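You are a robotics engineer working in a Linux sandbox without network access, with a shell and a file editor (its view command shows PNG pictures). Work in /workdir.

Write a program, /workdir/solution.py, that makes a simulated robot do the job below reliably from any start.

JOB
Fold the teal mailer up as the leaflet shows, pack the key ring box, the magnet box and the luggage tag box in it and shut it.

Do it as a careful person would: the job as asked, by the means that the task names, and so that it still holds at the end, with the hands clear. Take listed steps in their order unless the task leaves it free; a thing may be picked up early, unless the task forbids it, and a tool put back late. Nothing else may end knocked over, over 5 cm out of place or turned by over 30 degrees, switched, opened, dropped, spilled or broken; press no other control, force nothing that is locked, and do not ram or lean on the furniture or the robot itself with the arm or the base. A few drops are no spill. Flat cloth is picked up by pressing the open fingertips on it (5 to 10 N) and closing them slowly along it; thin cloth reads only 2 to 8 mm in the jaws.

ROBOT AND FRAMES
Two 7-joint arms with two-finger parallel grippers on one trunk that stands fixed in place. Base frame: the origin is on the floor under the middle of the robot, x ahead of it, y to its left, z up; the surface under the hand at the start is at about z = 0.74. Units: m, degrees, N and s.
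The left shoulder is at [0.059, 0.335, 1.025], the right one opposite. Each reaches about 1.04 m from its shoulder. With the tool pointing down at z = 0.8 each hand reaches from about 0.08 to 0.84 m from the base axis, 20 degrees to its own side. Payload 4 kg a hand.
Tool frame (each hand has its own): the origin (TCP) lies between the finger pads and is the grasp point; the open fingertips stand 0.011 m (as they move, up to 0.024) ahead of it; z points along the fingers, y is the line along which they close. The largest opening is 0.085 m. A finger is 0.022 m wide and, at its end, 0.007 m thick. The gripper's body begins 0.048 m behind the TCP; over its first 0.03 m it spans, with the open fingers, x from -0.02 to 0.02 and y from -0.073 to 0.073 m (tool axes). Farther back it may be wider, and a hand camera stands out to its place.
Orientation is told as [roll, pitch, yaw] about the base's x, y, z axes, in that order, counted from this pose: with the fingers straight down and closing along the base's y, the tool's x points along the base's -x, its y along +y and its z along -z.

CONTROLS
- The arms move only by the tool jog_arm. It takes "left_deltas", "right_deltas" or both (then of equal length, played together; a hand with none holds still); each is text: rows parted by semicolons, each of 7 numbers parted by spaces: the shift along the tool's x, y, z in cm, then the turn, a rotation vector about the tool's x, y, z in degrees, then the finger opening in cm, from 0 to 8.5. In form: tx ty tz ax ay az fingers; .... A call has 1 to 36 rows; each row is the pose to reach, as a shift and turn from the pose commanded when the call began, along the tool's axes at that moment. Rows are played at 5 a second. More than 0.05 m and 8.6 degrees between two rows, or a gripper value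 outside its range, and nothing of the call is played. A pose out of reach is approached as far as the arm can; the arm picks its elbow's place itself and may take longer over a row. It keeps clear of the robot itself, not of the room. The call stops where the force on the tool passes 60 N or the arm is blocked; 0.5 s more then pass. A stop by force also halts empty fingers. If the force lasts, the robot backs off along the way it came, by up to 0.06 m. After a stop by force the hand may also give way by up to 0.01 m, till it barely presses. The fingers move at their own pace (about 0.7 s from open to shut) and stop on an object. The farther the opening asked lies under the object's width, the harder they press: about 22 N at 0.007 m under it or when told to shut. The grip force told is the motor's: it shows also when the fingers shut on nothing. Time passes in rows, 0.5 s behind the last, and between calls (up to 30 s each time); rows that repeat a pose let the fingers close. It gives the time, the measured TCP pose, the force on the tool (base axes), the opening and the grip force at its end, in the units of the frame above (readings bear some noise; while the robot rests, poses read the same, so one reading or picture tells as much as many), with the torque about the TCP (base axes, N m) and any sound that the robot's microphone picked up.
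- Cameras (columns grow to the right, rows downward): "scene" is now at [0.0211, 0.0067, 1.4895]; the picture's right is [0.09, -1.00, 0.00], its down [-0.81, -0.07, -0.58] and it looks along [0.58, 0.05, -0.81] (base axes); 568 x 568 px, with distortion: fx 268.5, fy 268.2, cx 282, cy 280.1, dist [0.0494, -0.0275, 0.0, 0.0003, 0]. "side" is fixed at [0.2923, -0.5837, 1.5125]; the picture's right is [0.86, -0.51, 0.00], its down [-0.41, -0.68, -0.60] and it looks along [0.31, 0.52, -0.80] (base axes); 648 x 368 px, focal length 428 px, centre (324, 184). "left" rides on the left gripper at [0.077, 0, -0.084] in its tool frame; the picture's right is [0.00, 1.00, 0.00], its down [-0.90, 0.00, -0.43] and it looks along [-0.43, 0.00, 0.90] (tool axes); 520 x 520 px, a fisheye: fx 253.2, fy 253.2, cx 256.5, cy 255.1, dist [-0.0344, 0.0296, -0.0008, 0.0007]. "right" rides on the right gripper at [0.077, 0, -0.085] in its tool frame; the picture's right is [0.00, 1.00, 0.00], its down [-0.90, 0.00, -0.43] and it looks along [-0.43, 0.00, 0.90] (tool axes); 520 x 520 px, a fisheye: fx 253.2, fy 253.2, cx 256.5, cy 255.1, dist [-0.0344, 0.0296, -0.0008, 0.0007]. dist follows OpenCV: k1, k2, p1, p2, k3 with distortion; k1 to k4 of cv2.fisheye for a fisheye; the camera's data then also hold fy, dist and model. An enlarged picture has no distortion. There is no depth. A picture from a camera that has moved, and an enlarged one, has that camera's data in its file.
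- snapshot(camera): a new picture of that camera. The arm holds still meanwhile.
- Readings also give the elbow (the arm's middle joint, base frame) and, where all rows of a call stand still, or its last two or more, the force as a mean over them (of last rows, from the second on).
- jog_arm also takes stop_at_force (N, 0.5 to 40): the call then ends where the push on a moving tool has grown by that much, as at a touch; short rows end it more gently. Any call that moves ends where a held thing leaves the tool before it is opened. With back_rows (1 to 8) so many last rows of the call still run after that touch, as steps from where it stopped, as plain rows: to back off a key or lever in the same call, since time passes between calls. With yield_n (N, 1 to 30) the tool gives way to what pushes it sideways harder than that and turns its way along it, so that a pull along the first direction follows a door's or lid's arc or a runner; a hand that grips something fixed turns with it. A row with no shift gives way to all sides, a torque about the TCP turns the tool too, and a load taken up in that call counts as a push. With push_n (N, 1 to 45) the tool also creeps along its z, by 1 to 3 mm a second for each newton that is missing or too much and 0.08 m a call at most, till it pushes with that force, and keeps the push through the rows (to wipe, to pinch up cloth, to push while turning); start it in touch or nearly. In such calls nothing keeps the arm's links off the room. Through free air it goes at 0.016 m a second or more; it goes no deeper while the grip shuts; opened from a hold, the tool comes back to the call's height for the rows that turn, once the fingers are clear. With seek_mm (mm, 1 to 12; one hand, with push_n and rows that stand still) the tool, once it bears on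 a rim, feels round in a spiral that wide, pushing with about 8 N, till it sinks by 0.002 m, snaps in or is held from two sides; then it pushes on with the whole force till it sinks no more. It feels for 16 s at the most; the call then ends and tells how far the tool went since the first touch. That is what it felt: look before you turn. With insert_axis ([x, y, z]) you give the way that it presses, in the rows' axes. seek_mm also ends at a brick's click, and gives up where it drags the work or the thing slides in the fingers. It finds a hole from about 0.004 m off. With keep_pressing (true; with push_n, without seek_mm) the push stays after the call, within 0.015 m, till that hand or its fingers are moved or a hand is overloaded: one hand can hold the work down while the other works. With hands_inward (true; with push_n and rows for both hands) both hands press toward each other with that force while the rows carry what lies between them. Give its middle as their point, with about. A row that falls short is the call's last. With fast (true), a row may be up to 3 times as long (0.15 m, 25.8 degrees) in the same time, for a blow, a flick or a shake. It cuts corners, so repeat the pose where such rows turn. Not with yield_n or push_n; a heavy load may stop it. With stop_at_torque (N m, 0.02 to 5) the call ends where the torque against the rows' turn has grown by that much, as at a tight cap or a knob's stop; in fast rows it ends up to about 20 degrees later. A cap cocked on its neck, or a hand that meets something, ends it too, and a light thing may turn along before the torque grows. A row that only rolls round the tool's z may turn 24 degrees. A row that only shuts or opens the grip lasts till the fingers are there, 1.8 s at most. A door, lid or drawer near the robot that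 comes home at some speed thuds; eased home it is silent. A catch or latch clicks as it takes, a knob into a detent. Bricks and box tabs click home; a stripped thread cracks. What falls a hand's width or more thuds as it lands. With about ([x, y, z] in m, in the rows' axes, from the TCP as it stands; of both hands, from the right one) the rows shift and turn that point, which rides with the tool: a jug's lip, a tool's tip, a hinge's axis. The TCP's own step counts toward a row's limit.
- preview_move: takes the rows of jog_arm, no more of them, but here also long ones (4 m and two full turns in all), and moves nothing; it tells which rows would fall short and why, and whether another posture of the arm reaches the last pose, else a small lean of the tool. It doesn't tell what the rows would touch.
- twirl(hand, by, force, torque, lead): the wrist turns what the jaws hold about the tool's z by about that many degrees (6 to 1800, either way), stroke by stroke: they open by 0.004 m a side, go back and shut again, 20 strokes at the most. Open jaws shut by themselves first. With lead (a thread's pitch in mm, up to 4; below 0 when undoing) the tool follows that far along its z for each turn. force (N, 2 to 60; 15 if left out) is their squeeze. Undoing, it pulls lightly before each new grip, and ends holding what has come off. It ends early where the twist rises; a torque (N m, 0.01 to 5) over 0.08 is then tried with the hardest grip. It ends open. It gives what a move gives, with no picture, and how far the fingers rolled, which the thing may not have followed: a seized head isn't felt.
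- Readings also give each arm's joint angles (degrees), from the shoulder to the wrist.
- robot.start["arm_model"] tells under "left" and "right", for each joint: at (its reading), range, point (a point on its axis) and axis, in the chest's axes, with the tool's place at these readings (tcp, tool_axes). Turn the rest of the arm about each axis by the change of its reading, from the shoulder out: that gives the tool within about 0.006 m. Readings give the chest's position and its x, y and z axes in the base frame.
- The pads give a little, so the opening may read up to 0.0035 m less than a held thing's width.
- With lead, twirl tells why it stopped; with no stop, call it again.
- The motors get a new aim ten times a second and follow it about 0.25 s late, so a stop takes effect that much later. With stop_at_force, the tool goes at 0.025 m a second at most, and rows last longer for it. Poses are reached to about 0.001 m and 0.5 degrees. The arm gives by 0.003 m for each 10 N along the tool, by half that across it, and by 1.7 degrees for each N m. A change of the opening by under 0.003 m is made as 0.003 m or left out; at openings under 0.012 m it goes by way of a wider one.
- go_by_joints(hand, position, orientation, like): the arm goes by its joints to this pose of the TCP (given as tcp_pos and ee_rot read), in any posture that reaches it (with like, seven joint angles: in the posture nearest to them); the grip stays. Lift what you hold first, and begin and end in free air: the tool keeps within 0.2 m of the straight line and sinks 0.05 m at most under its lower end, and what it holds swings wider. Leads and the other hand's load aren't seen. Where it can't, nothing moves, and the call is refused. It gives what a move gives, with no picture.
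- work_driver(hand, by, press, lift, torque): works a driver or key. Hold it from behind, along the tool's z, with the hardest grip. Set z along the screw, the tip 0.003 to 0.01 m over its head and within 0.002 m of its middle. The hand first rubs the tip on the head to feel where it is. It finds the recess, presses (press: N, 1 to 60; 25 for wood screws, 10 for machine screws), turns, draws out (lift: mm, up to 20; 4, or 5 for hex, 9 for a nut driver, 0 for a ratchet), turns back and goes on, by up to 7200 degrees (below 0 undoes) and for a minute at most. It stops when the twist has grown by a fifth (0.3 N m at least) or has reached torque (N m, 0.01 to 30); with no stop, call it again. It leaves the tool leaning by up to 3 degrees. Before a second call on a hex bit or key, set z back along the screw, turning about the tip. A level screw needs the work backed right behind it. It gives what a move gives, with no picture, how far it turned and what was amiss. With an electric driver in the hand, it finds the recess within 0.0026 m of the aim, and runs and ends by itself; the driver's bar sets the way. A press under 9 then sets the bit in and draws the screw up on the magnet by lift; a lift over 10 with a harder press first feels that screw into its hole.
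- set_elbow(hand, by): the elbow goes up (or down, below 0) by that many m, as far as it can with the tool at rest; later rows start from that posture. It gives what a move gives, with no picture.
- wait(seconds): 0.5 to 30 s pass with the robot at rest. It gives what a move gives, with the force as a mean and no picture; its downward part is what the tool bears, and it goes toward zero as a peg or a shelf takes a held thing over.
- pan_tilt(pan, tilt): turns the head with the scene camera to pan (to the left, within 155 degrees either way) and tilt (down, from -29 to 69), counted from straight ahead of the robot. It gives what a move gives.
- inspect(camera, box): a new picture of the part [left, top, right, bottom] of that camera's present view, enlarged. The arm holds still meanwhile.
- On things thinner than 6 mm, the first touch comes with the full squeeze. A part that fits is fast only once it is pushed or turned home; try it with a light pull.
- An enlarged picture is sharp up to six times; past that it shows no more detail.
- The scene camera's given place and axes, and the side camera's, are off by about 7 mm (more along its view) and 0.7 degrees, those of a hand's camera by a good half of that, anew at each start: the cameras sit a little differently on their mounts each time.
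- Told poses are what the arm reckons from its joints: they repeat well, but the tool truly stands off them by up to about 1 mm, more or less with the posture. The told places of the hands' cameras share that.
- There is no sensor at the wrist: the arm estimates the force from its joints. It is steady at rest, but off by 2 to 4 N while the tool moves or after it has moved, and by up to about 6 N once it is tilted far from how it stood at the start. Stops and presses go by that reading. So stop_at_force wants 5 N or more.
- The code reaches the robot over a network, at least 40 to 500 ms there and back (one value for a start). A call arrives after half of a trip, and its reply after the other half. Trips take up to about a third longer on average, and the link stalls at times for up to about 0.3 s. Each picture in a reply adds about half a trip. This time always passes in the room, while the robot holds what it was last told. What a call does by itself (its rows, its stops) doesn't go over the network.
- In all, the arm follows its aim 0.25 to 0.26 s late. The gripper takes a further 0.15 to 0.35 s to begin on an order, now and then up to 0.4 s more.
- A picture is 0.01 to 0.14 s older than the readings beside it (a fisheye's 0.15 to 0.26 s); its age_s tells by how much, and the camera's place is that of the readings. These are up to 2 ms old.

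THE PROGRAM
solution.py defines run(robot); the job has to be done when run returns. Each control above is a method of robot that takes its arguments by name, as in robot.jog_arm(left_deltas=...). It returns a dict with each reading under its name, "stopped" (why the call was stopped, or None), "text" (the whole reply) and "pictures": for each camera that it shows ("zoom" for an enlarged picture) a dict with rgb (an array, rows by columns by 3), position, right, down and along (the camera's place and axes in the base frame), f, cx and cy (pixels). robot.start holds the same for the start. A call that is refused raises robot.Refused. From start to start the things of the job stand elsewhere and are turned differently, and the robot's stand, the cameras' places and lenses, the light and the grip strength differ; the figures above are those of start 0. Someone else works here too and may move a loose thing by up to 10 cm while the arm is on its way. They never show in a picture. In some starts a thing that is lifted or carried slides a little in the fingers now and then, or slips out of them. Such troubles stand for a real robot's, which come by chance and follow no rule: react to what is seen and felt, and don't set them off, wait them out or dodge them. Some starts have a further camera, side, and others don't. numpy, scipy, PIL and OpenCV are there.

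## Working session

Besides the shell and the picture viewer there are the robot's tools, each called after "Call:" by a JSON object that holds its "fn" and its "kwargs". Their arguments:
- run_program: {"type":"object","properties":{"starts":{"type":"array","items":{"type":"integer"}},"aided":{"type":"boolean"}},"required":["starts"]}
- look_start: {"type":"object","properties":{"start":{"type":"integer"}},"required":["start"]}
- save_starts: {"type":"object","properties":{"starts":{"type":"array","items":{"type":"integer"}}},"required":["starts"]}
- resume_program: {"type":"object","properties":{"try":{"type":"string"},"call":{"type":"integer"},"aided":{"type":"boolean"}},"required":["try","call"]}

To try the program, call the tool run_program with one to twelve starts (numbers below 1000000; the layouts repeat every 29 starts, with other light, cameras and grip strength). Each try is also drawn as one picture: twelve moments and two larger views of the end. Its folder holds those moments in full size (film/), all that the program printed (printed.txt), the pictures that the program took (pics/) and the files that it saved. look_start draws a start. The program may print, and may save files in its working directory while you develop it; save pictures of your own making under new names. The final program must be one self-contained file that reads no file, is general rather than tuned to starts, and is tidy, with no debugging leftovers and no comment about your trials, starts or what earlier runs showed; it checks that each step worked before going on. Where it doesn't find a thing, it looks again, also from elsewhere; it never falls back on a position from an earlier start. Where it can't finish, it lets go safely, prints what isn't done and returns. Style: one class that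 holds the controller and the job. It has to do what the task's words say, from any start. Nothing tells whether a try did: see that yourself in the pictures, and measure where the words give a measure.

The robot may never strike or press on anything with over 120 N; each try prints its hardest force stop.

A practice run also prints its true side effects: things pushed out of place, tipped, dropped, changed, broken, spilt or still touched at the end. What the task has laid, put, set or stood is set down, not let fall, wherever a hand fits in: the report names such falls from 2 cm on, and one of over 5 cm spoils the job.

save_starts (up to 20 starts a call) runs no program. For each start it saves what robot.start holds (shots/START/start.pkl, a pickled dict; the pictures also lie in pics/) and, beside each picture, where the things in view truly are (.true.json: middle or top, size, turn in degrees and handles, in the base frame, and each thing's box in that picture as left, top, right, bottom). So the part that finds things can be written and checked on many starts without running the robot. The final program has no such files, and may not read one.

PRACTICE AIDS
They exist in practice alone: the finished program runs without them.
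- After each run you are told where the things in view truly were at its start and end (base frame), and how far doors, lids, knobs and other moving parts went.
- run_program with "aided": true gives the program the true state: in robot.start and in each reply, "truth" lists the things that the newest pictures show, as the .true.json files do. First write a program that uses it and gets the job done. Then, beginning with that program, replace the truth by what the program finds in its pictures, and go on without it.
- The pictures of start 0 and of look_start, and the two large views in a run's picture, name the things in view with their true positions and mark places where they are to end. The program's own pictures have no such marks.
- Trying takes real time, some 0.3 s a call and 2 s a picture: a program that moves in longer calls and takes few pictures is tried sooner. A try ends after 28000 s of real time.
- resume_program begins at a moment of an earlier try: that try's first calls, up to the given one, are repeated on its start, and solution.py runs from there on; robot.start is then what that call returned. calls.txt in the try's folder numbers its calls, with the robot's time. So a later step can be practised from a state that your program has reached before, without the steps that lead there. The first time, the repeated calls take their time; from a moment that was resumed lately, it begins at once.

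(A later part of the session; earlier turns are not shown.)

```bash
        return dict(y=-length * cos(angle) - 1.5 * sin(angle), z=1.5 + length * sin(angle) - 1.5 * cos(angle),
                    lean=lean, up=up)

    def pusher(self, origin, heading, opening=0, face=1, sign=1):
        """Poses for pushing with the fingers' narrow side, in a crease's frame whose y runs across the crease."""
        frame = turn(z=heading)

        def pose(y, z, lean=0, up=0, roll=0, yaw=0, finger=0):
            beside = sign * finger * (opening / 2 + 3)
            axes = frame @ turn(z=sign * yaw) @ turn(x=lean) @ turn(y=sign * roll) @ self.upright(90 * face)
            return self.tips_at(np.array([*origin, 0]) + frame @ [beside, y, z], axes, opening,
                                (11 * face, beside * face, -up))
        return pose

    def raise_flat(self, hand, origin, heading, length, angle, lean_at, push, climb):
        """Lifts a flat panel's edge by friction, pressing on it with each finger in turn, and swings it up."""
        sign, frame, opening = SIDE[hand], turn(z=heading), 40
        pose, roll = self.pusher(origin, heading, opening, sign=sign), np.degrees(np.arcsin(climb / (opening + 12)))
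        inward = self.axes @ frame[:, 1]

        def felt(finger, up=0):
            return (self.tips_now(hand, (11, sign * finger * (opening / 2 + 3), -up)) - [*origin, 0]) @ frame

        self.move(hand, pose(-length - 10, 80, yaw=-4, finger=-1), pose(-length - 7, 6, yaw=-4, finger=-1))
        self.move(hand, pose(-length - 7, -4, yaw=-4, finger=-1), step=2, stop_at_force=5)
        low = max(felt(0)[2], -1.5)
        self.move(hand, pose(-length - 1, low, yaw=-4, finger=-1), step=2)
        self.press(hand, push, [self.aim[hand]] * 6, inward)
        y = felt(-1)[1]
        self.press(hand, push, [pose(y, low + climb * t, roll=roll * t, yaw=-4, finger=-1)
                                for t in np.linspace(0, 1, 7)[1:]], inward)
        y = felt(-1)[1]
        self.press(hand, push, [pose(y, low + climb, roll=roll, yaw=yaw, finger=-1) for yaw in (-2, 0, 2, 4)], inward)
        first = np.degrees((climb - 2) / length)
        gap = felt(1, climb - 2)[1] + length * cos(first) + 1.5 * sin(first)
        if abs(gap) > 6:
            raise self.Trouble('the finger lost the edge')
        pose = self.pusher(origin + gap * frame[:2, 1], heading, opening, sign=sign)
        rows = [pose(**self.on_arc(length, first + 20 * t, lean_at(first + 20 * t) * t, climb - 2 + (14 - climb) * t),
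                     roll=roll * (1 - t), yaw=4 * (1 - t), finger=1) for t in np.linspace(0, 1, 11)[1:]]
        rows += [pose(**self.on_arc(length, a, lean_at(a), 12))
                 for a in np.linspace(first + 20, angle, int((angle - first - 20) / 4) + 2)[1:]]
        self.move(hand, *rows)
        return rows

    def check_fold(self, crease, least):
        if self.folds[crease] < least:
            raise self.Trouble(f'the {crease} stands at only {self.folds[crease]:.0f} degrees')

    def hold_flat_floor(self):
        self.hold('left', lambda z: self.pose('left', (15, 0, z), 90, (30, 0)), 35, hover=70)

    def crease_back(self):
        """Breaks the back crease by lifting the floor against the held back wall."""
        self.look({'back wall': (0, 60)})
        if self.folds['back wall'] < 12:
            self.hold('left', lambda z: self.pose('left', (20, 83, z), 90, (30, 0)), 30, hover=70)
            self.look()
            self.move('right', self.pose('right', (200, -60, 140), 90, opening=40))
            rows = self.raise_flat('right', (0, 51.5), 0, 166.2, 68, lambda a: np.clip((a - 10) / 3, 0, 15), 6, 12)
            self.move('right', *rows[:-15:-1], self.pose('right', (0, -150, 60), 90, opening=40))
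            self.go_home('right')
            self.rise('left', 50)
            self.move('left', self.pose('left', (20, 20, 100), 90, (30, 0)))
            self.folds['back wall'] = 25
            self.look({'back wall': (0, 60)})
            self.check_fold('back wall', 12)

    def crease_front(self):
        self.look({'front wall': (0, 75)})
        if self.folds['front wall'] < 24:
            self.hold_flat_floor()
            self.look()
            self.move('right', self.pose('right', (200, -60, 140), 90, opening=40))
            self.raise_flat('right', (0, -51.5), 0, 63.2, 80, lambda a: 8, 8, 9)
            self.move('right', self.pose('right', (0, -135, 50), 90, opening=40))
            self.go_home('right')
            self.folds['front wall'] = 40
            self.look({'front wall': (0, 75)})
            self.check_fold('front wall', 24)
        self.go_home('left')

    def overfold(self, crease, sweep, first, most, least, wanted):
        """Folds a crease well past square until it springs back no farther than to the least angle."""
        angle = first
        for seconds in (6, 12, 25):
            sweep(angle, seconds)
            self.folds[crease] = wanted
            self.look({crease: (30, 125)})
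            if self.folds[crease] >= least:
                return
            angle = min(angle + (wanted - self.folds[crease]) / 0.8, most)
        self.check_fold(crease, least - 10)

    def hold_side_panel(self):
        if not self.pressing['left']:
            self.move('left', self.pose('left', (200, 0, 200), 100, opening=70))
            self.hold('left', lambda z: self.pose('left', (172, 0, z), 0, (15, 0), 70), 35)

    def sweep_back_wall(self, angle, seconds):
        pose, start = self.pusher((-30, 51.5), 180), max(self.folds['back wall'] - 12, 8)

        def behind(length, a, up=0, lean=None):
            return pose(**self.on_arc(length, a, np.clip(0.36 * a - 13, -8, 25) if lean is None else lean, up), roll=-30)

        entry = behind(226, start, 15)
        raised = [behind(218.8, a, 15) for a in np.linspace(start, 122, int((122 - start) / 4) + 2)]
        lowered = [behind(190, 122), behind(55, 122)]
        over = [behind(55, a, lean=25 - 0.4 * (a - 122)) for a in np.linspace(122, angle, 10)]
        self.move('right', self.pose('right', (200, 130, 270), 240), (entry[0] + 70 * UP, *entry[1:]), entry, *raised)
        self.move('right', *lowered, step=15)
        self.move('right', *over, step=4)
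        self.call('wait', seconds=seconds + 4)
        leave = behind(226, 66, 15)
        self.move('right', *over[::-2], *lowered[::-1], *[behind(218.8, a, 15) for a in range(120, 66, -6)], leave,
                  (leave[0] + 50 * UP, *leave[1:]), step=20)
        self.go_home('right')

    def sweep_front_wall(self, angle, seconds):
        pose, start = self.pusher((-35, -51.5), 0, face=-1), min(self.folds['front wall'], 60) - 16
        entry = pose(**self.on_arc(70, start, 6, 10))
        rows = [pose(**self.on_arc(63.2, a, 6, 10)) for a in np.linspace(start, angle, int((angle - start) / 4))]
        outside = self.pose('right', (-35, -130, 90), 270)
        self.move('right', self.pose('right', (150, -100, 200), 240), outside, entry)
        self.move('right', *rows, step=5)
        self.call('wait', seconds=seconds + 4)
        self.move('right', *rows[:8:-2], outside, step=20)
        self.go_home('right')

    def stand_wall(self, crease, sweep):
        self.hold_side_panel()
        self.look({crease: (9, 110)})
        if self.folds[crease] < 80:
            self.overfold(crease, sweep, 158, 164, 80, 88)

    def move_tray(self):
        """Drags the mailer out to where the hands have room in front of it."""
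        station = np.array([min(self.far - 190, 490), STATION_Y])
        self.hold_side_panel()
        for _ in range(3):
            self.look()
            if np.linalg.norm(self.place[:2] - station) < 10 and abs(self.place[2] - SQUARE) < 3:
                break
            self.drag('left', station, SQUARE)
        self.go_home('left')

    def hold_floor(self, hand):
        if not self.pressing[hand]:
            self.go_home(OTHER[hand])
            self.move(hand, self.pose(hand, (150, -40, 170), 230, (13, 0)))
            self.hold(hand, lambda z: self.pose(hand, (26, -8, z), 270, (10, -6)), 30)

    def leave_floor(self, hand):
        self.rise(hand, 110)
        self.move(hand, self.pose(hand, (190, -40, 170), 230, (13, 0)))
        self.go_home(hand)

    def fold_ear(self, hand, end):
        crease, sign = f'{hand} {end} ear', 1 if end == 'back' else -1

        def pose(angle):
            inside, outside = max(angle, 0), min(angle, 0)
            spot = np.array([95 + 31 * cos(inside) - 37 * (1 - cos(outside)),
                             sign * (51.5 - 31 * sin(inside) - 46.5 * sin(outside)), 0])
            return self.against(hand, spot, np.array([sin(inside), sign * cos(inside), 0]), EAR_POSTURES[end], angle, 7)

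        def sweep(angle, seconds):
            rows = [pose(a) for a in np.linspace(-60, angle, 37)]
            place, axes, _ = rows[0]
            self.move(hand, *[(place + self.axes @ [SIDE[hand] * x, 10 * sign, z], axes, 0)
                              for x, z in ((70, 110), (40, 30))], rows[0])
            self.move(hand, *rows, step=8)
            self.call('wait', seconds=seconds)
            self.move(hand, *rows[:19:-1], self.pose(hand, (170, 0, 40), 200, (40, 0)), step=12)
            self.move(hand, self.pose(hand, (260, -20, 90), 190, (30, 0)))
            self.go_home(hand)

        self.hold_floor(OTHER[hand])
        self.look({crease: (-45, 110)})
        if self.folds[crease] < 84:
            self.overfold(crease, sweep, 156, 166, 84, 92)

    def crease_side(self, hand):
        crease = f'{hand} outer wall'
        self.hold_floor(OTHER[hand])
        self.look({crease: (0, 75)})
        if self.folds[crease] < 27:
            self.raise_flat(hand, (98.2 * SIDE[hand], 0), 90 * SIDE[hand], 129.8, 88, lambda a: 20, 6, 12)
            self.move(hand, self.pose(hand, (240, 0, 130), 180, (10, 0), 40))
            self.go_home(hand)
            self.folds[crease] = 45
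            self.look({crease: (0, 75)})
            self.check_fold(crease, 27)

    def roll_side(self, hand):
        """Stands a side wall up, rolls its inner half over the ears and presses its tab into the slot."""
        def pose(x, z, lean, opening=60, face=6.3, up=0):
            return self.pose(hand, (x, -6, z), 270, (lean, -4), opening, (0, opening / 2 + face, -up))

        def standing(angle):
            length, up = (119.8, 0) if angle > 70 else (129.8, 10)
            return pose(98.2 + length * cos(angle) + 1.5 * sin(angle), 1.5 + length * sin(angle), 20, face=9, up=up)

        def hanging(angle):
            x = 91.4 - 42 * cos(angle) - 1.5 * sin(angle)
            return pose(x, 64.6 - 42 * sin(angle) + 1.5 * cos(angle), max(0, 15 - angle / 2), 100.5 - x, 0)

        self.hold_floor(OTHER[hand])
        self.look({f'{hand} outer wall': (20, 90)})
        self.move(hand, pose(250, 160, 20), pose(235, 50, 20, up=10), *[standing(a) for a in range(22, 91, 4)])
        self.move(hand, *[pose(98.2 + 54 * cos(a) + 2 * sin(a), 64.6 + 54 * sin(a) - 2 * cos(a), 20 - (a - 90) / 18)
                          for a in range(90, 181, 6)], step=10)
        self.leave_floor(OTHER[hand])
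        self.clicked = False
        self.move(hand, *[hanging(a) for a in range(0, 91, 6)], step=10)
        self.folds.update({f'{hand} {part}': 90.0 for part in ('outer wall', 'wall top', 'inner wall', 'front ear',
                                                                'back ear')}, **{'front wall': 90.0, 'back wall': 90.0})
        for x, opening in ((94.8, 7), (95.8, 2), (93.8, 7), (94.8, 2)):
            pinch = self.pose(hand, (x, -6, 24), 270, (0, -4), 10)[:2]
            self.move(hand, *[(*pinch, opening)] * 5)
            self.press(hand, 35, [self.aim[hand]] * 8)
            self.move(hand, (self.aim[hand][0] + 12 * UP, self.aim[hand][1], 20))
            self.resync(hand)
            if self.clicked:
                break
        self.move(hand, self.pose(hand, (94.8, -6, 110), 270, (0, -4), 26), self.pose(hand, (190, -40, 170), 230))
        self.go_home(hand)
        if not self.clicked:
            raise self.Trouble(f'the {hand} tab did not click')
E
python3 - <<'E'
p='/workdir/src/1_head.py'; s=open(p).read()
s=s.replace('''

def sin(angle)''','''
# How the right hand stands while it pushes a panel round: the panel's angle, the camera's bearing, the lean to X and Y.
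EAR_POSTURES = {
    'back': [(0, 190, 50, 0), (45, 200, 48, -10), (90, 235, 38, -16), (130, 260, 28, -20), (170, 270, 22, -22)],
    'front': [(0, 170, 35, 0), (90, 190, 22, 0), (130, 230, 22, 3), (170, 262, 20, 3)],
}
WING_POSTURES = [(0, 270, 22, 0), (60, 270, 20, -8), (110, 270, 14, -12), (170, 270, 8, -16)]


def sin(angle)''',1)
open(p,'w').write(s)
E
cat > src/7_finish.py <<'E'

    # ------------------------------------------------------------------ packing

    def hold_wall(self, hand, force=22):
        if not self.pressing[hand]:
            self.move(hand, self.pose(hand, (170, 0, 150), 180, (35, 0), 60))
            self.hold(hand, lambda z: self.pose(hand, (99.7 + 0.6 * max(z - 75, 0), 0, z), 180, (35, 0), 60, (5, 0, 0)),
                      force, top=66, hover=120)

    def box_in_mailer(self, hand, name):
        """A packed box's place in the mailer's frame, as the hand's camera sees it from above."""
        self.move(hand, self.pose(hand, (0, 10, 135), 270, (0, -10), 85))
        self.call('wait', seconds=0.5)
        seen = self.spot_box(self.snapshot(hand), name, self.place[0] + np.arange(-75.0, 75, 1.5),
                             self.place[1] + np.arange(-140.0, 140, 1.5), 3 + BOX_HEIGHT)
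        if seen is None:
            raise self.Trouble(f'the {name} is not in the mailer')
        self.packed[name] = np.array([*self.local(np.array([*seen[:2], TABLE]))[:2], wrap(seen[2] - self.place[2], 180)])
        return self.packed[name]

    def put_in(self, name, x, clearance=0):
        """Carries a box into the mailer and lets go of it at X = x, that high above the floor."""
        width = BOXES[name][0]
        self.look()
        hand, camera, lean, low = self.pick(name, PACKING_LEANS)

        def carried(x, y, height):
            return *self.pose(hand, (SIDE[hand] * x, y, 3 + low + height), 270, (0, -lean), width)[:2], width - 6

        self.move(hand, *[(*self.grip_pose(self.boxes[name], height, bearing, lean, width)[:2], width - 6)
                          for height, bearing in ((25, camera), (30, 110 * SIDE[hand]))],
                  carried(SIDE[hand] * 230, -20, 30), carried(SIDE[hand] * 190, -20, 80), carried(x, 0, 80), step=30)
        self.check_grip(hand, name)
        self.look()
        self.call('wait', seconds=0.5)
        place, axes, _ = self.measured(hand)
        grasp = place + axes @ self.tips(width) + (BOX_HEIGHT - low) * UP
        turned = turn(z=self.place[2] + self.boxes[name][2] - camera - 90)
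        top, turned, match = self.fit_box(self.snapshot(hand), name, grasp, turned, (1, 5, 3, 4, 0.5, 1))
        slid = (top - grasp) @ self.axes if match > 0.6 else np.zeros(3)
        self.note('in hand', name, slid, match)
        self.move(hand, carried(x, 3 - slid[1], 75))
        if self.move(hand, carried(x, 3 - slid[1], clearance), step=5, stop_at_force=9) and self.tips_now(hand)[2] > 30:
            raise self.Trouble(f'the {name} caught on the rim')
        self.jaws(hand, width + 7)
        self.carrying = None
        self.rise(hand, 110)
        self.box_in_mailer(hand, name)
        self.move(hand, self.pose(hand, (190, -40, 170), 230))
        self.go_home(hand)

    def shift_box(self, name, x):
        """Drags a packed box by its top to X = x while the other hand steadies the mailer."""
        hand = 'right' if x > 0 else 'left'
        sign = SIDE[hand]
        self.hold_wall(OTHER[hand])
        self.look()
        self.move(hand, self.pose(hand, (150, -40, 170), 230))
        for _ in range(3):
            now = self.packed[name]
            if abs(now[0] - x) < 2 and abs(now[1] - 3) < 3:
                break

            def on_top(x, y, z):
                return self.pose(hand, (sign * x - 4, y, z), 270, (-4, -8))

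            self.move(hand, on_top(now[0], now[1] - 10, 110), on_top(*now[:2], 28))
            self.touch(hand, on_top(*now[:2], 12), 6)
            self.press(hand, 10)
            place, axes, _ = self.aim[hand]
            self.press(hand, 10, [(place + self.axes @ [x - now[0], 3 - now[1], 0], axes, 0)], step=4)
            self.rise(hand, 100)
            self.move(hand, self.pose(hand, (150, -40, 170), 230))
            self.go_home(OTHER[hand])
            self.look()
            self.box_in_mailer(hand, name)
            self.move(hand, self.pose(hand, (150, -40, 170), 230))
            break
        self.go_home(hand)
        self.go_home(OTHER[hand])

    def pack(self):
        """Lays the boxes side by side, close together, so that the lid's wings pass on both sides."""
        self.insist('pack the magnet box', self.put_in, 'magnet box', 20)
        self.insist('place the magnet box', self.shift_box, 'magnet box', 52)
        self.insist('pack the luggage tag box', self.put_in, 'luggage tag box', -20)
        self.insist('place the luggage tag box', self.shift_box, 'luggage tag box', -62)
        self.insist('pack the key ring box', self.put_in, 'key ring box', -5.5, 13.5)
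        self.insist('place the luggage tag box', self.shift_box, 'luggage tag box', -53)

    # ------------------------------------------------------------------ shutting

    def fold_wing(self, hand):
        other, crease = OTHER[hand], f'{hand} wing'

        def holding(z, opening):
            return self.pose(other, (40 + 0.21 * (z - 160), 55.5, z), 180, (12, 0), opening)

        def pose(angle):
            spot = np.array([87 + 34 * cos(angle), 54 - 34 * sin(angle), 116])
            return self.against(hand, spot, np.array([sin(angle), cos(angle), 0]), WING_POSTURES, angle)

        def sweep(angle, seconds):
            rows = [pose(a) for a in np.linspace(-24, angle, 31)]
            self.move(other, self.pose(other, (190, 20, 270), 200, (12, 0), 50), holding(255, 50), holding(160, 50))
            self.move(other, *[holding(160, 0)] * 6)
            self.move(hand, (rows[0][0] + self.axes @ [90 * SIDE[hand], 0, 40], *rows[0][1:]), rows[0])
            self.move(hand, *rows, step=8)
            self.call('wait', seconds=seconds)
            self.move(hand, *rows[:14:-1], self.pose(hand, (220, -40, 150), 270, (20, 0)), step=12)
            self.go_home(hand)
            self.move(other, *[holding(160, 40)] * 3, holding(255, 40), self.pose(other, (190, 20, 270), 200, (12, 0), 40))
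            self.go_home(other)

        self.look({'lid': (-20, 20), crease: (-6, 110)})
        if self.folds[crease] < 83:
            self.overfold(crease, sweep, 155, 165, 83, 88)

    def on_flap(self, lid, flap, opening=0, depth=20):
        """The right hand's pose that grips the flap from its free edge, at these angles of lid and flap."""
        spot = (20, 51.5 - 99.8 * sin(lid) - depth * sin(lid + flap), 64.6 + 99.8 * cos(lid) + depth * cos(lid + flap))
        return self.tips_at(spot, turn(x=lid + flap) @ self.upright(180), opening)

    def astride(self, lid, flap, lean=None):
        """The right hand's pose with one open finger on the flap's back and the other on the lid."""
        corner = np.array([51.5 - 99.8 * sin(lid), 64.6 + 99.8 * cos(lid)])
        along, off_flap = np.array([-sin(lid + flap), cos(lid + flap)]), np.array([cos(lid + flap), sin(lid + flap)])
        for lean in np.arange(-30, 80, 0.25) if lean is None else [lean]:
            across, up = np.array([cos(lean), sin(lean)]), np.array([-sin(lean), cos(lean)])
            thickness = -min(0, -6.3 * across @ off_flap, (7 * up - 13 * across) @ off_flap)
            tip = corner + 32 * along + (1.5 + thickness) * off_flap
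            if (tip + 45 * across - corner) @ [cos(lid), sin(lid)] >= 1.5:
                break
        return self.pose('right', (25, *tip), 180, (0, -lean), 45, (0, -22.5, 0))

    def on_lid(self, lid, back, lean=0):
        length = 99.8 - back
        spot = (25, 51.5 - length * sin(lid) + 1.5 * cos(lid), 64.6 + length * cos(lid) + 1.5 * sin(lid))
        return self.pose('right', spot, 180, (0, -lean), 45, (0, 22.5, 0))

    def fold_flap(self):
        self.hold_wall('left', 25)
        self.look({'lid': (-30, 20), 'flap': (-6, 110)})
        self.move('right', self.pose('right', (190, 20, 280), 180, (10, 0), 45), self.on_flap(0, 0, 45, 80),
                  self.on_flap(0, 0, 45))
        self.move('right', *[self.on_flap(0, 0)] * 6)
        self.move('right', *[self.on_flap(*key) for key in self.blend([(0, 0), (-25, 70), (-45, 135)], 29)])
        self.call('wait', seconds=6)
        self.move('right', *[self.on_flap(*key) for key in self.blend([(-45, 135), (-15, 80)], 15)])
        self.move('right', *[self.on_flap(-15, 80, 40)] * 4, self.on_flap(-15, 80, 40, 68),
                  self.pose('right', (20, -5, 230), 180, (0, -45), 45), self.pose('right', (200, -20, 260), 180, (0, 0), 45))
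        self.go_home('right')
        self.folds.update(lid=-16.0, flap=78.0)
        self.look({'lid': (-40, 20), 'flap': (30, 110)})
        self.check_fold('flap', 55)

    def shut_lid(self):
        self.hold_wall('left', 25)
        self.move('right', self.pose('right', (200, 20, 260), 180, (0, 0), 45),
                  self.pose('right', (25, 50, 230), 180, (0, -20), 45))
        self.move('right', *[self.astride(*key) for key in self.blend([(-18, 50, 15), (-8, 85, 20), (15, 105, 15)], 13)],
                  self.astride(25, 111, 10))
        self.move('right', *[self.astride(*key) for key in self.blend([(35, 116), (55, 116), (68, 110)], 17)], step=12)
        self.move('right', self.on_lid(70, 35, 5), self.on_lid(74, 20), self.on_lid(80, 18), self.on_lid(85, 18), step=6)
        self.touch('right', self.on_lid(100, 18))
        self.press('right', 12, [self.aim['right']] * 8)
        self.go_home('right')
        self.go_home('left')
        self.folds.update(lid=90.0, flap=90.0)
        self.call('wait', seconds=5)
        self.look({'lid': (30, 96)})
        self.check_fold('lid', 85)

    # ------------------------------------------------------------------ the job

    def note(self, *what):
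        pass

    def insist(self, what, step, *arguments):
        """Runs a step, and again from free air if it does not work."""
        for _ in range(3):
            try:
                return step(*arguments)
            except self.Trouble as trouble:
                print(f'While trying to {what}: {trouble}.')
                self.let_go()
        raise self.Trouble(f'could not {what}')

    def steps(self):
        yield 'survey the table', self.survey
        for name in BOXES:
            yield f'find the {name}', self.find_box, name
        for name in BOXES:
            yield f'set the {name} aside', self.park, name
        yield 'slide the blank into reach', self.slide_blank
        yield 'crease the back wall', self.crease_back
        yield 'crease the front wall', self.crease_front
        yield 'stand the back wall up', self.stand_wall, 'back wall', self.sweep_back_wall
        yield 'stand the front wall up', self.stand_wall, 'front wall', self.sweep_front_wall
        yield 'move the mailer out', self.move_tray
        for hand in ('right', 'left'):
            for end in ('back', 'front'):
                yield f'fold the {hand} {end} ear in', self.fold_ear, hand, end
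        for hand in ('left', 'right'):
            yield f'raise the {hand} side wall', self.crease_side, hand
        for hand in ('right', 'left'):
            yield f'roll the {hand} side wall in', self.roll_side, hand
        yield 'pack the magnet box', self.put_in, 'magnet box', 20
        yield 'place the magnet box', self.shift_box, 'magnet box', 52
        yield 'pack the luggage tag box', self.put_in, 'luggage tag box', -20
        yield 'place the luggage tag box', self.shift_box, 'luggage tag box', -62
        yield 'pack the key ring box', self.put_in, 'key ring box', -5.5, 13.5
        yield 'close the boxes up', self.shift_box, 'luggage tag box', -53
        for hand in ('right', 'left'):
            yield f'fold the {hand} wing in', self.fold_wing, hand
        yield 'fold the flap', self.fold_flap
        yield 'shut the lid', self.shut_lid

    def run(self):
        steps = list(self.steps())
        for index, step in enumerate(steps):
            try:
                self.insist(*step)
            except self.Trouble:
                print('Not done: ' + ', '.join(what for what, *_ in steps[index:]) + '.')
                return
        print('The mailer is folded, packed and shut.')


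def run(robot):
    MailerJob(robot).run()
E
python3 - <<'E'
p='/workdir/src/7_finish.py'; s=open(p).read()
a=s.index("    def pack(self):"); b=s.index("    # ------------------------------------------------------------------ shutting")
open(p,'w').write(s[:a]+s[b:])
E
cat > dev/aid.py <<'E'


import pickle as _pk, time as _time, traceback as _tb, base64 as _b64
np.set_printoptions(suppress=True, linewidth=250, precision=1)
KEEP = ('mounts', 'whites', 'prints', 'place', 'boxes', 'packed', 'carrying', 'clicked', 'pressing', 'folds', 'aim', 'edge', 'far', 'left_edge', 'grip', 'rolled', 'stiff')
def short(n): return ''.join(w[0] for w in n.split())
class Counter:
    def __init__(s, robot, job): s.r = robot; s.job = job; s.start = robot.start; s.Refused = robot.Refused
    def __getattr__(s, k):
        def f(**a):
            j = s.job; j.n += 1; r = getattr(s.r, k)(**a)
            if r.get('truth'):
                for t in r['truth']: j.T[t['name'].replace('teal mailer ', '').replace('tuck ', '').replace('lid wing', 'wing')] = t
            if r.get('pictures'): j.pic = (r['pictures'], a.get('camera'))
            if 'left_elbow' in r and k in ('jog_arm', 'go_by_joints'):
                j.elbow = max(j.elbow, r['left_elbow'][1])
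                for h in HANDS:
                    if h + '_deltas' in a or a.get('hand') == h:
                        j.log('   %d %s %s tip %s F %s w %.1f q %s %s %s' % (j.n, k[:3], h, j.local(j.pose_of(r, h)), np.array(r[h + '_wrist_force']), r[h + '_opening'] * 1000, np.round(r[h + '_joint angles']).astype(int), (r['stopped'] or '')[:70], r.get('heard') or ''))
                if 'out of reach' in r['text']: j.log('!! REACH', [l for l in r['text'].split('\n') if 'out of reach' in l][0][:220])
                if r.get('heard') and 'click' not in r['heard']: j.log('!! HEARD', r['heard'])
            return r
        return f
class Dev(MailerJob):
    def __init__(s, robot):
        s.T = {}; s.n = 0; s.elbow = 0; s.k = 0; s.f = open('log.txt', 'w'); s.views = []
        super().__init__(Counter(robot, s))
    def pose_of(s, r, h):
        R = Rotation.from_euler('xyz', r[h + '_ee_rot'], degrees=True).as_matrix() @ FINGERS_DOWN
        return 1000 * np.array(r[h + '_tcp_pos']) + R @ s.tips(min(85, 1000 * r[h + '_opening']))
    def log(s, *a): print(*a, file=s.f, flush=True)
    def note(s, *a): s.log(' note', *a)
    def state(s): 
        d = {k: getattr(s, k) for k in KEEP if hasattr(s, k)}
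        if s.overview: d['overview'] = {k: v for k, v in s.overview.items() if np.size(v) < 20}
        return d
    def prepare(s, picture, camera):
        v = super().prepare(picture, camera); s.k += 1
        _pk.dump(dict(pic=dict(picture, rgb=cv2.imencode('.png', picture['rgb'])[1]), camera=camera, state=s.state(), T=s.T, step=getattr(s, 'what', ''), scans=getattr(s, 'scans', None),
                      reading={k: v for k, v in s.reading.items() if k.startswith(HANDS)}), open('view_%04d.pkl' % s.n, 'wb'))
        return v
    def true_place(s):
        m = s.T['teal mailer']; yaw = m['yaw']; c = np.array(m['centre'][:2]) * 1000
        if 'left outer wall' in s.T and 'right outer wall' in s.T:
            d = np.array(s.T['right outer wall']['pivot']) - s.T['left outer wall']['pivot']; yaw = yaw + wrap(np.degrees(np.arctan2(d[1], d[0])) - yaw) / 2
        return np.r_[c, SQUARE + wrap(yaw - SQUARE)]
    def true_folds(s): return {k: t['now'] for k, t in s.T.items() if 'now' in t}
    def angles(s): return ' '.join('%s=%.0f' % (short(k), v) for k, v in sorted(s.true_folds().items()) if abs(v) > 1.4)
    def agreement(s, view): s.q = super().agreement(view); return s.q
    def look(s, scans=None):
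        s.scans = scans or {}; before = s.place.copy(); fail = None; n0 = s.n
        try: moved = super().look(scans)
        except s.Trouble as e: fail = e
        s.scans = None
        if 'teal mailer' not in s.T:
            if fail: raise fail
            return moved
        tp, tf = s.true_place(), s.true_folds(); e = s.place - tp; e[2] = wrap(e[2])
        errs = {c: (round(s.folds[c]), round(tf[c])) for c in scans or {} if c in tf}
        calibrated = s.mounts['scene'].any()
        bad = fail or (calibrated and (np.linalg.norm(e[:2]) > 3.5 or abs(e[2]) > 1.5)) or any(abs(a - b) > 6 for a, b in errs.values())
        s.log('!! VISION' if bad else ' look', s.n, 'x%d' % (s.n - n0), tp, 'err', e, 'q %.2f' % s.q, errs, 'tilt', s.T['teal mailer']['tilt'], '|', s.angles())
        if bad and TRUST:
            s.place = tp; s.folds.update({c: tf[c] for c in errs})
            return np.linalg.norm((tp - before)[:2]) + 2 * abs(wrap(tp[2] - before[2]))
        if fail: raise fail
        return moved
    def spot_box(s, view, name, *a, **k):
        b = super().spot_box(view, name, *a, **k)
        if name in s.T:
            t = s.T[name]; tp = np.r_[np.array(t['centre'][:2]) * 1000, t['yaw']]
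            s.log(' box' if b is not None and np.linalg.norm((b - tp)[:2]) < 5 else '!! BOX', s.n, short(name), view['camera'], tp, 'z', t['centre'][2], 'tilt', t['tilt'], 'err', None if b is None else wrap(b - tp), 'm %.2f' % getattr(s, 'last_match', 0))
        return b
    def inside(s):
        tp = s.true_place()
        return {short(n): np.r_[(turn(z=-tp[2]) @ (np.array(s.T[n]['centre']) * 1000 - [*tp[:2], TABLE])), wrap(s.T[n]['yaw'] - tp[2], 180), s.T[n]['tilt']].round().astype(int).tolist() for n in BOXES if n in s.T}
    def let_go(s):
        s.log('!! TROUBLE', s.n, s.what, '|', _tb.format_exc().strip().split('\n')[-1][-150:]); super().let_go()
    def run(s):
        steps = list(s.steps()); first = 0
        if STATE:
            st = _pk.loads(_b64.b64decode(STATE)); first, s.n = st.pop('index'), st.pop('n'); s.__dict__.update(st)
            s.overview['teal'] = np.zeros((568, 568))
        t0 = _time.time()
        for index, step in list(enumerate(steps))[first:]:
            s.what = step[0]
            if STOP and s.what.startswith(STOP): break
            _pk.dump(dict(s.state(), index=index, n=s.n), open('state_%02d.pkl' % index, 'wb')); s.log('== %d %s (call %d)' % (index, s.what, s.n)); s.elbow = 0
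            try: s.insist(*step)
            except s.Trouble as e: s.log('!! GAVE UP', e); print('gave up', index, e); break
            except Exception: s.log('!! CRASH', _tb.format_exc()); print(_tb.format_exc()[-600:]); break
            if index == 0: s.log(' table', s.edge, s.far, s.left_edge, s.mounts)
            if s.elbow > 0.47: s.log('!! ELBOW', s.elbow, 'wall', s.left_edge)
            if 'box' in s.what and s.packed and s.T: s.log(' inside', s.inside())
        if s.T: s.log('END', s.angles(), s.inside(), 'sim %.0f s' % s.reading['t'], 'real %.0f' % (_time.time() - t0), 'calls', s.n)
def run(robot):
    Dev(robot).run()
E
cat > mk.py <<'E'
import sys,glob,base64,pickle
src=''.join(open(f).read() for f in sorted(glob.glob('/workdir/src/[0-9]_*.py')))
a=dict(x.split('=') for x in sys.argv[1:] if '=' in x)
if 'final' not in sys.argv:
    st=None
    if 'run' in a:
        raw=open(glob.glob('/workdir/runs/%s_*'%a['run'])[0]+'/state_%02d.pkl'%int(a['step']),'rb').read(); st=base64.b64encode(raw).decode(); print('resume call',pickle.loads(raw)['n'])
    src+='\nTRUST=%s\nSTOP=%r\nSTATE=%r\n'%(a.get('trust','1'),a.get('stop'),st)+open('/workdir/dev/aid.py').read()
    if 'extra' in a: src+=open(a['extra']).read()
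compile(src,'solution.py','exec'); open('/workdir/solution.py','w').write(src)
E
python3 mk.py stop=crease; python3 -m pyflakes solution.py 2>/dev/null | head
```

```text
['key ring box', 'magnet box', 'luggage tag box'] ['time_s', 'things']
```

Call:
{"fn": "run_program", "kwargs": {"starts": [2], "aided": true}}

```text
start 2: the program ran to its end; ended at 734 s after 370 calls; force stops 0; side effects: none; picture: runs/042_start2/film.png
truly, at the start (base frame, m): teal mailer middle [0.644, -0.041, 0.741], turned 87.0 degrees; key ring box middle [0.423, 0.403, 0.748], turned 22.0 degrees; teal mailer inside top [0.64, -0.041, 0.743], turned 87.0 degrees; magnet box middle [0.487, -0.322, 0.748], turned -30.0 degrees; luggage tag box middle [0.708, 0.412, 0.748], turned -140.0 degrees; teal mailer left lid wing middle [0.474, -0.143, 0.741], turned to 0.0 degrees (shut 90.0, open 0.0); teal mailer left back ear middle [0.557, -0.155, 0.741], turned to 0.0 degrees (shut 90.0, open 0.0); teal mailer left wall top middle [0.636, -0.206, 0.741], turned to -0.0 degrees (shut 90.0, open 0.0); teal mailer left outer wall middle [0.637, -0.171, 0.741], turned to -0.0 degrees (shut 90.0, open 0.0); teal mailer left inner wall middle [0.634, -0.24, 0.741], turned to -0.0 degrees (shut 90.0, open 0.0); teal mailer lid middle [0.479, -0.034, 0.741], turned to -0.0 degrees (shut 90.0, open 0.0); teal mailer back wall middle [0.56, -0.037, 0.741], turned to -0.0 degrees (shut 90.0, open 0.0); teal mailer tuck flap middle [0.402, -0.03, 0.741], turned to -0.0 degrees (shut 90.0, open 0.0); teal mailer left front ear middle [0.719, -0.162, 0.741], turned to -0.0 degrees (shut 90.0, open 0.0); teal mailer right lid wing middle [0.484, 0.076, 0.741], turned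 to 0.0 degrees (shut 90.0, open 0.0); teal mailer right back ear middle [0.568, 0.08, 0.741], turned to 0.0 degrees (shut 90.0, open 0.0)
truly, at the end (base frame, m): teal mailer middle [0.575, -0.052, 0.742], turned 77.0 degrees; key ring box middle [0.423, 0.403, 0.748], turned 22.0 degrees; teal mailer inside top [0.571, -0.051, 0.743], turned 77.0 degrees; magnet box middle [0.487, -0.416, 0.748], turned 0.0 degrees; luggage tag box middle [0.715, 0.406, 0.748], turned -180.0 degrees; teal mailer left inner wall middle [0.53, -0.245, 0.742], turned to -0.0 degrees (shut 90.0, open 0.0); teal mailer left lid wing middle [0.39, -0.122, 0.742], turned to 0.0 degrees (shut 90.0, open 0.0); teal mailer left back ear middle [0.469, -0.148, 0.742], turned to 0.1 degrees (shut 90.0, open 0.0); teal mailer left wall top middle [0.538, -0.212, 0.742], turned to -0.0 degrees (shut 90.0, open 0.0); teal mailer left outer wall middle [0.545, -0.178, 0.742], turned to 0.0 degrees (shut 90.0, open 0.0); teal mailer right lid wing middle [0.44, 0.093, 0.742], turned to 0.0 degrees (shut 90.0, open 0.0)
truly, parts that move: teal mailer left lid wing turns from 90 (shut) to 0 (open) degrees: 0 at the start, 0 to 0 on the way, 0 at the end; teal mailer left back ear turns from 90 (shut) to 0 (open) degrees: 0 at the start, 0 to 0.1 on the way, 0.1 at the end; teal mailer left wall top turns from 90 (shut) to 0 (open) degrees: -0 at the start, -0 to -0 on the way, -0 at the end; teal mailer left outer wall turns from 90 (shut) to 0 (open) degrees: -0 at the start, -0 to 0.1 on the way, 0 at the end; teal mailer left inner wall turns from 90 (shut) to 0 (open) degrees: -0 at the start, -0 to -0 on the way, -0 at the end; teal mailer lid turns from 90 (shut) to 0 (open) degrees: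 -0 at the start, -0 to -0 on the way, 0 at the end; teal mailer back wall turns from 90 (shut) to 0 (open) degrees: -0 at the start, -0 to -0 on the way, 0 at the end; teal mailer tuck flap turns from 90 (shut) to 0 (open) degrees: -0 at the start, -0 to -0 on the way, -0 at the end
While trying to slide the blank into reach: the blank does not follow the hand.
While trying to slide the blank into reach: the blank does not follow the hand.
While trying to slide the blank into reach: the blank does not follow the hand.
gave up 7 could not slide the blank into reach
```

```bash
cd /workdir; grep -v "^   " runs/042_start2/log.txt | cut -c1-210 | head -50; grep -A22 "== 7" runs/042_start2/log.txt | cut -c1-150
```

```text
== 0 survey the table (call 0)
 look 6 x1 [644. -41.  87.] err [ 0.6 10.6  0.4] q 0.99 {} tilt 0 | 
 look 30 x1 [644.  -41.   87.2] err [ 0.6 10.6  0.2] q 1.00 {} tilt 0 | 
 table 344.0 794.0 630.0 {'scene': array([ 7.7,  6.5,  0.4,  0.4,  0.3, -0.4]), 'left': array([ 1.4, -3.8,  2.6, -0.3, -0.2, -0.6]), 'right': array([-5.8, -1.6,  0.1,  0. ,  0.3,  0. ])}
== 1 find the key ring box (call 31)
 box 32 krb scene [423. 403.  22.] z 0.748 tilt 0 err [-1.  -2.5  1.1] m 0.87
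== 2 find the magnet box (call 32)
 box 33 mb scene [ 487. -322.  -30.] z 0.748 tilt 0 err [ 3.4  0.  -0.8] m 0.94
== 3 find the luggage tag box (call 33)
 box 34 ltb scene [ 708.  412. -140.] z 0.748 tilt 0 err [-3.1 -0.1  1.2] m 0.93
== 4 set the key ring box aside (call 34)
 box 35 krb scene [423. 403.  22.] z 0.748 tilt 0 err [-1.  -2.5  0.9] m 0.88
== 5 set the magnet box aside (call 35)
 box 36 mb scene [ 487. -322.  -30.] z 0.748 tilt 0 err [ 3.5  0.  -0.8] m 0.94
 box 37 mb scene [ 487. -322.  -30.] z 0.748 tilt 0 err [ 3.5  0.1 -0.9] m 0.94
 box 40 mb right [ 487. -322.  -30.] z 0.748 tilt 0 err [-1.5  3.  -1. ] m 0.95
== 6 set the luggage tag box aside (call 49)
 box 50 ltb scene [ 708.  412. -140.] z 0.748 tilt 0 err [-3.   0.1  1.4] m 0.93
 box 51 ltb scene [ 708.  412. -140.] z 0.748 tilt 0 err [-3.   0.   1.5] m 0.93
 box 54 ltb left [ 708.  412. -140.] z 0.748 tilt 0 err [-0.4 -0.5 -0. ] m 0.97
== 7 slide the blank into reach (call 63)
 look 64 x1 [644.  -41.   87.2] err [-0.2 -0.7  0.5] q 1.00 {} tilt 0 | 
 look 66 x1 [644.  -41.   87.2] err [-0.2 -0.7  0.6] q 1.00 {} tilt 0 | 
 look 70 x1 [644.  -42.   87.2] err [ 0.4 -0.2  0.5] q 0.99 {} tilt 0 | 
 look 78 x5 [582.  -51.   86.9] err [ 0.  -1.   0.4] q 1.00 {} tilt 0 | 
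 look 82 x1 [581.  -51.   86.9] err [ 0.2 -0.9  0.4] q 1.00 {} tilt 0 | 
 look 84 x1 [581.  -51.   86.9] err [ 0.3 -0.8  0.4] q 1.00 {} tilt 0 | 
 look 88 x1 [581. -51.  87.] err [ 0.4 -0.9  0.2] q 1.00 {} tilt 0 | 
 look 96 x5 [579.  -51.   86.2] err [ 0.7 -0.8  0.6] q 1.00 {} tilt 0 | 
 look 99 x1 [579.  -51.   86.2] err [ 0.4 -0.8  0.6] q 1.00 {} tilt 0 | 
 look 101 x1 [579.  -51.   86.2] err [ 0.5 -0.7  0.6] q 1.00 {} tilt 0 | 
 look 105 x1 [580.  -51.   86.2] err [-0.  -1.2  0.6] q 1.00 {} tilt 0 | 
 look 113 x5 [578.  -52.   86.2] err [ 0.7 -0.4  0.6] q 1.00 {} tilt 0 | 
 look 116 x1 [578.  -52.   86.1] err [ 0.2 -0.5  0.6] q 1.00 {} tilt 0 | 
 look 118 x1 [578.  -52.   86.1] err [ 0.2 -0.4  0.6] q 1.00 {} tilt 0 | 
 look 122 x1 [578.  -52.   86.1] err [ 0.3 -0.4  0.6] q 1.00 {} tilt 0 | 
 look 130 x5 [577. -52.  86.] err [ 0.4 -0.3  0.4] q 1.00 {} tilt 0 | 
 look 133 x1 [577.  -52.   86.1] err [-0.  -0.6  0.2] q 1.00 {} tilt 0 | 
 look 135 x1 [577.  -52.   86.1] err [ 0.  -0.6  0.3] q 1.00 {} tilt 0 | 
 look 139 x1 [577. -52.  86.] err [ 0.  -0.5  0.4] q 1.00 {} tilt 0 | 
 look 147 x5 [576.  -52.   85.8] err [ 0.8 -0.6  0.4] q 1.00 {} tilt 0 | 
 look 150 x1 [576. -52.  86.] err [ 0.2 -1.   0.3] q 1.00 {} tilt 0 | 
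 look 152 x1 [576. -52.  86.] err [ 0.4 -1.   0.3] q 1.00 {} tilt 0 | 
 look 156 x1 [576. -52.  86.] err [ 0.4 -1.   0.3] q 1.00 {} tilt 0 | 
 look 164 x5 [575.  -52.   85.8] err [ 0.6 -0.7  0.2] q 1.00 {} tilt 0 | 
!! TROUBLE 166 slide the blank into reach | <run_path>.MailerJob.Trouble: the blank does not follow the hand
 look 167 x1 [574.  -52.   85.8] err [ 1.  -1.1  0.2] q 1.00 {} tilt 0 | 
 look 169 x1 [574.  -52.   85.8] err [ 0.9 -1.1  0.2] q 1.00 {} tilt 0 | 
 look 173 x1 [575.  -52.   85.8] err [ 0.1 -0.9  0.2] q 1.00 {} tilt 0 | 
 look 181 x5 [574.  -52.   85.2] err [ 0.2 -1.2  0.5] q 1.00 {} tilt 0 | 
== 7 slide the blank into reach (call 63)
 look 64 x1 [644.  -41.   87.2] err [-0.2 -0.7  0.5] q 1.00 {} tilt 0 | 
   65 jog left tip [  1.   34.4 109. ] F [-1.5 -0.4  2. ] w 85.1 q [ 35  59   4  45  -4  77 -31]  
 look 66 x1 [644.  -41.   87.2] err [-0.2 -0.7  0.6] q 1.00 {} tilt 0 | 
   67 jog left tip [ 1.6 34.8 10.8] F [-0.2 -0.8 -0.1] w 85.1 q [ 35  64   4  51  -4  65 -31]  
   68 jog left tip [ 1.7 35.2  2.4] F [-0.7 -0.9  2.1] w 85.1 q [ 35  65   4  51  -4  64 -31] stopped in row 8 (left hand): the force on the tool chan
   69 jog left tip [ 1.  34.1  1.9] F [-3.7  1.9 14.6] w 85.5 q [ 35  65   4  52  -4  64 -31]  
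 look 70 x1 [644.  -42.   87.2] err [ 0.4 -0.2  0.5] q 0.99 {} tilt 0 | 
   71 jog left tip [-11.   98.6   0.2] F [ 5.4  0.6 11.4] w 88.2 q [ 40  58   4  67  -4  54 -34]  
   72 jog left tip [-8.1 39.1 -3. ] F [ 0.8 -0.2 14.2] w 88.2 q [ 29  61 -21  67  22  56  53]  
   73 jog left tip [-1.7 41.6 -4.3] F [ 0.4 -1.2 14.4] w 88.2 q [ 22  64 -37  68  38  60 116]  
 look 78 x5 [582.  -51.   86.9] err [ 0.  -1.   0.4] q 1.00 {} tilt 0 | 
   79 jog left tip [ 0.7 52.1 69. ] F [-0.9  1.3  0.9] w 85.1 q [ 22  59 -39  66  35  68 119] stopped in row 3 (left hand): the held thing left the to
   80 jog left tip [ -1.8  49.6 248. ] F [-0.5 -1.3  0.7] w 85.1 q [ 24  50 -42  47  30  91 125]  
   81 go_ left tip [381.  249.5 328. ] F [ 0.1 -0.1  1.6] w 85.1 q [-22  -2 -19 103  -1  79  93]  
 look 82 x1 [581.  -51.   86.9] err [ 0.2 -0.9  0.4] q 1.00 {} tilt 0 | 
   83 jog right tip [  0.6  35.3 108.7] F [-1.2  0.9  2.8] w 85.1 q [ 10  50 -39  76  32  66 126]  
 look 84 x1 [581.  -51.   86.9] err [ 0.3 -0.8  0.4] q 1.00 {} tilt 0 | 
   85 jog right tip [ 0.3 34.4 11.2] F [0.3 0.2 0. ] w 85.1 q [ 11  58 -35  80  37  54 123]  
   86 jog right tip [-0.3 34.7  3.4] F [-1.5  0.8  1.7] w 85.1 q [ 12  58 -35  80  37  53 122] stopped in row 8 (right hand): the force on the tool ch
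   87 jog right tip [-0.1 34.5  3. ] F [-5.3 -1.8 15. ] w 85.5 q [ 12  58 -35  80  38  53 122]  
 look 88 x1 [581. -51.  87.] err [ 0.4 -0.9  0.2] q 1.00 {} tilt 0 | 
   89 jog right tip [-0.  35.6  3.2] F [ 4.1  0.  11.7] w 85.5 q [ 12  58 -35  81  38  52 122]  
```

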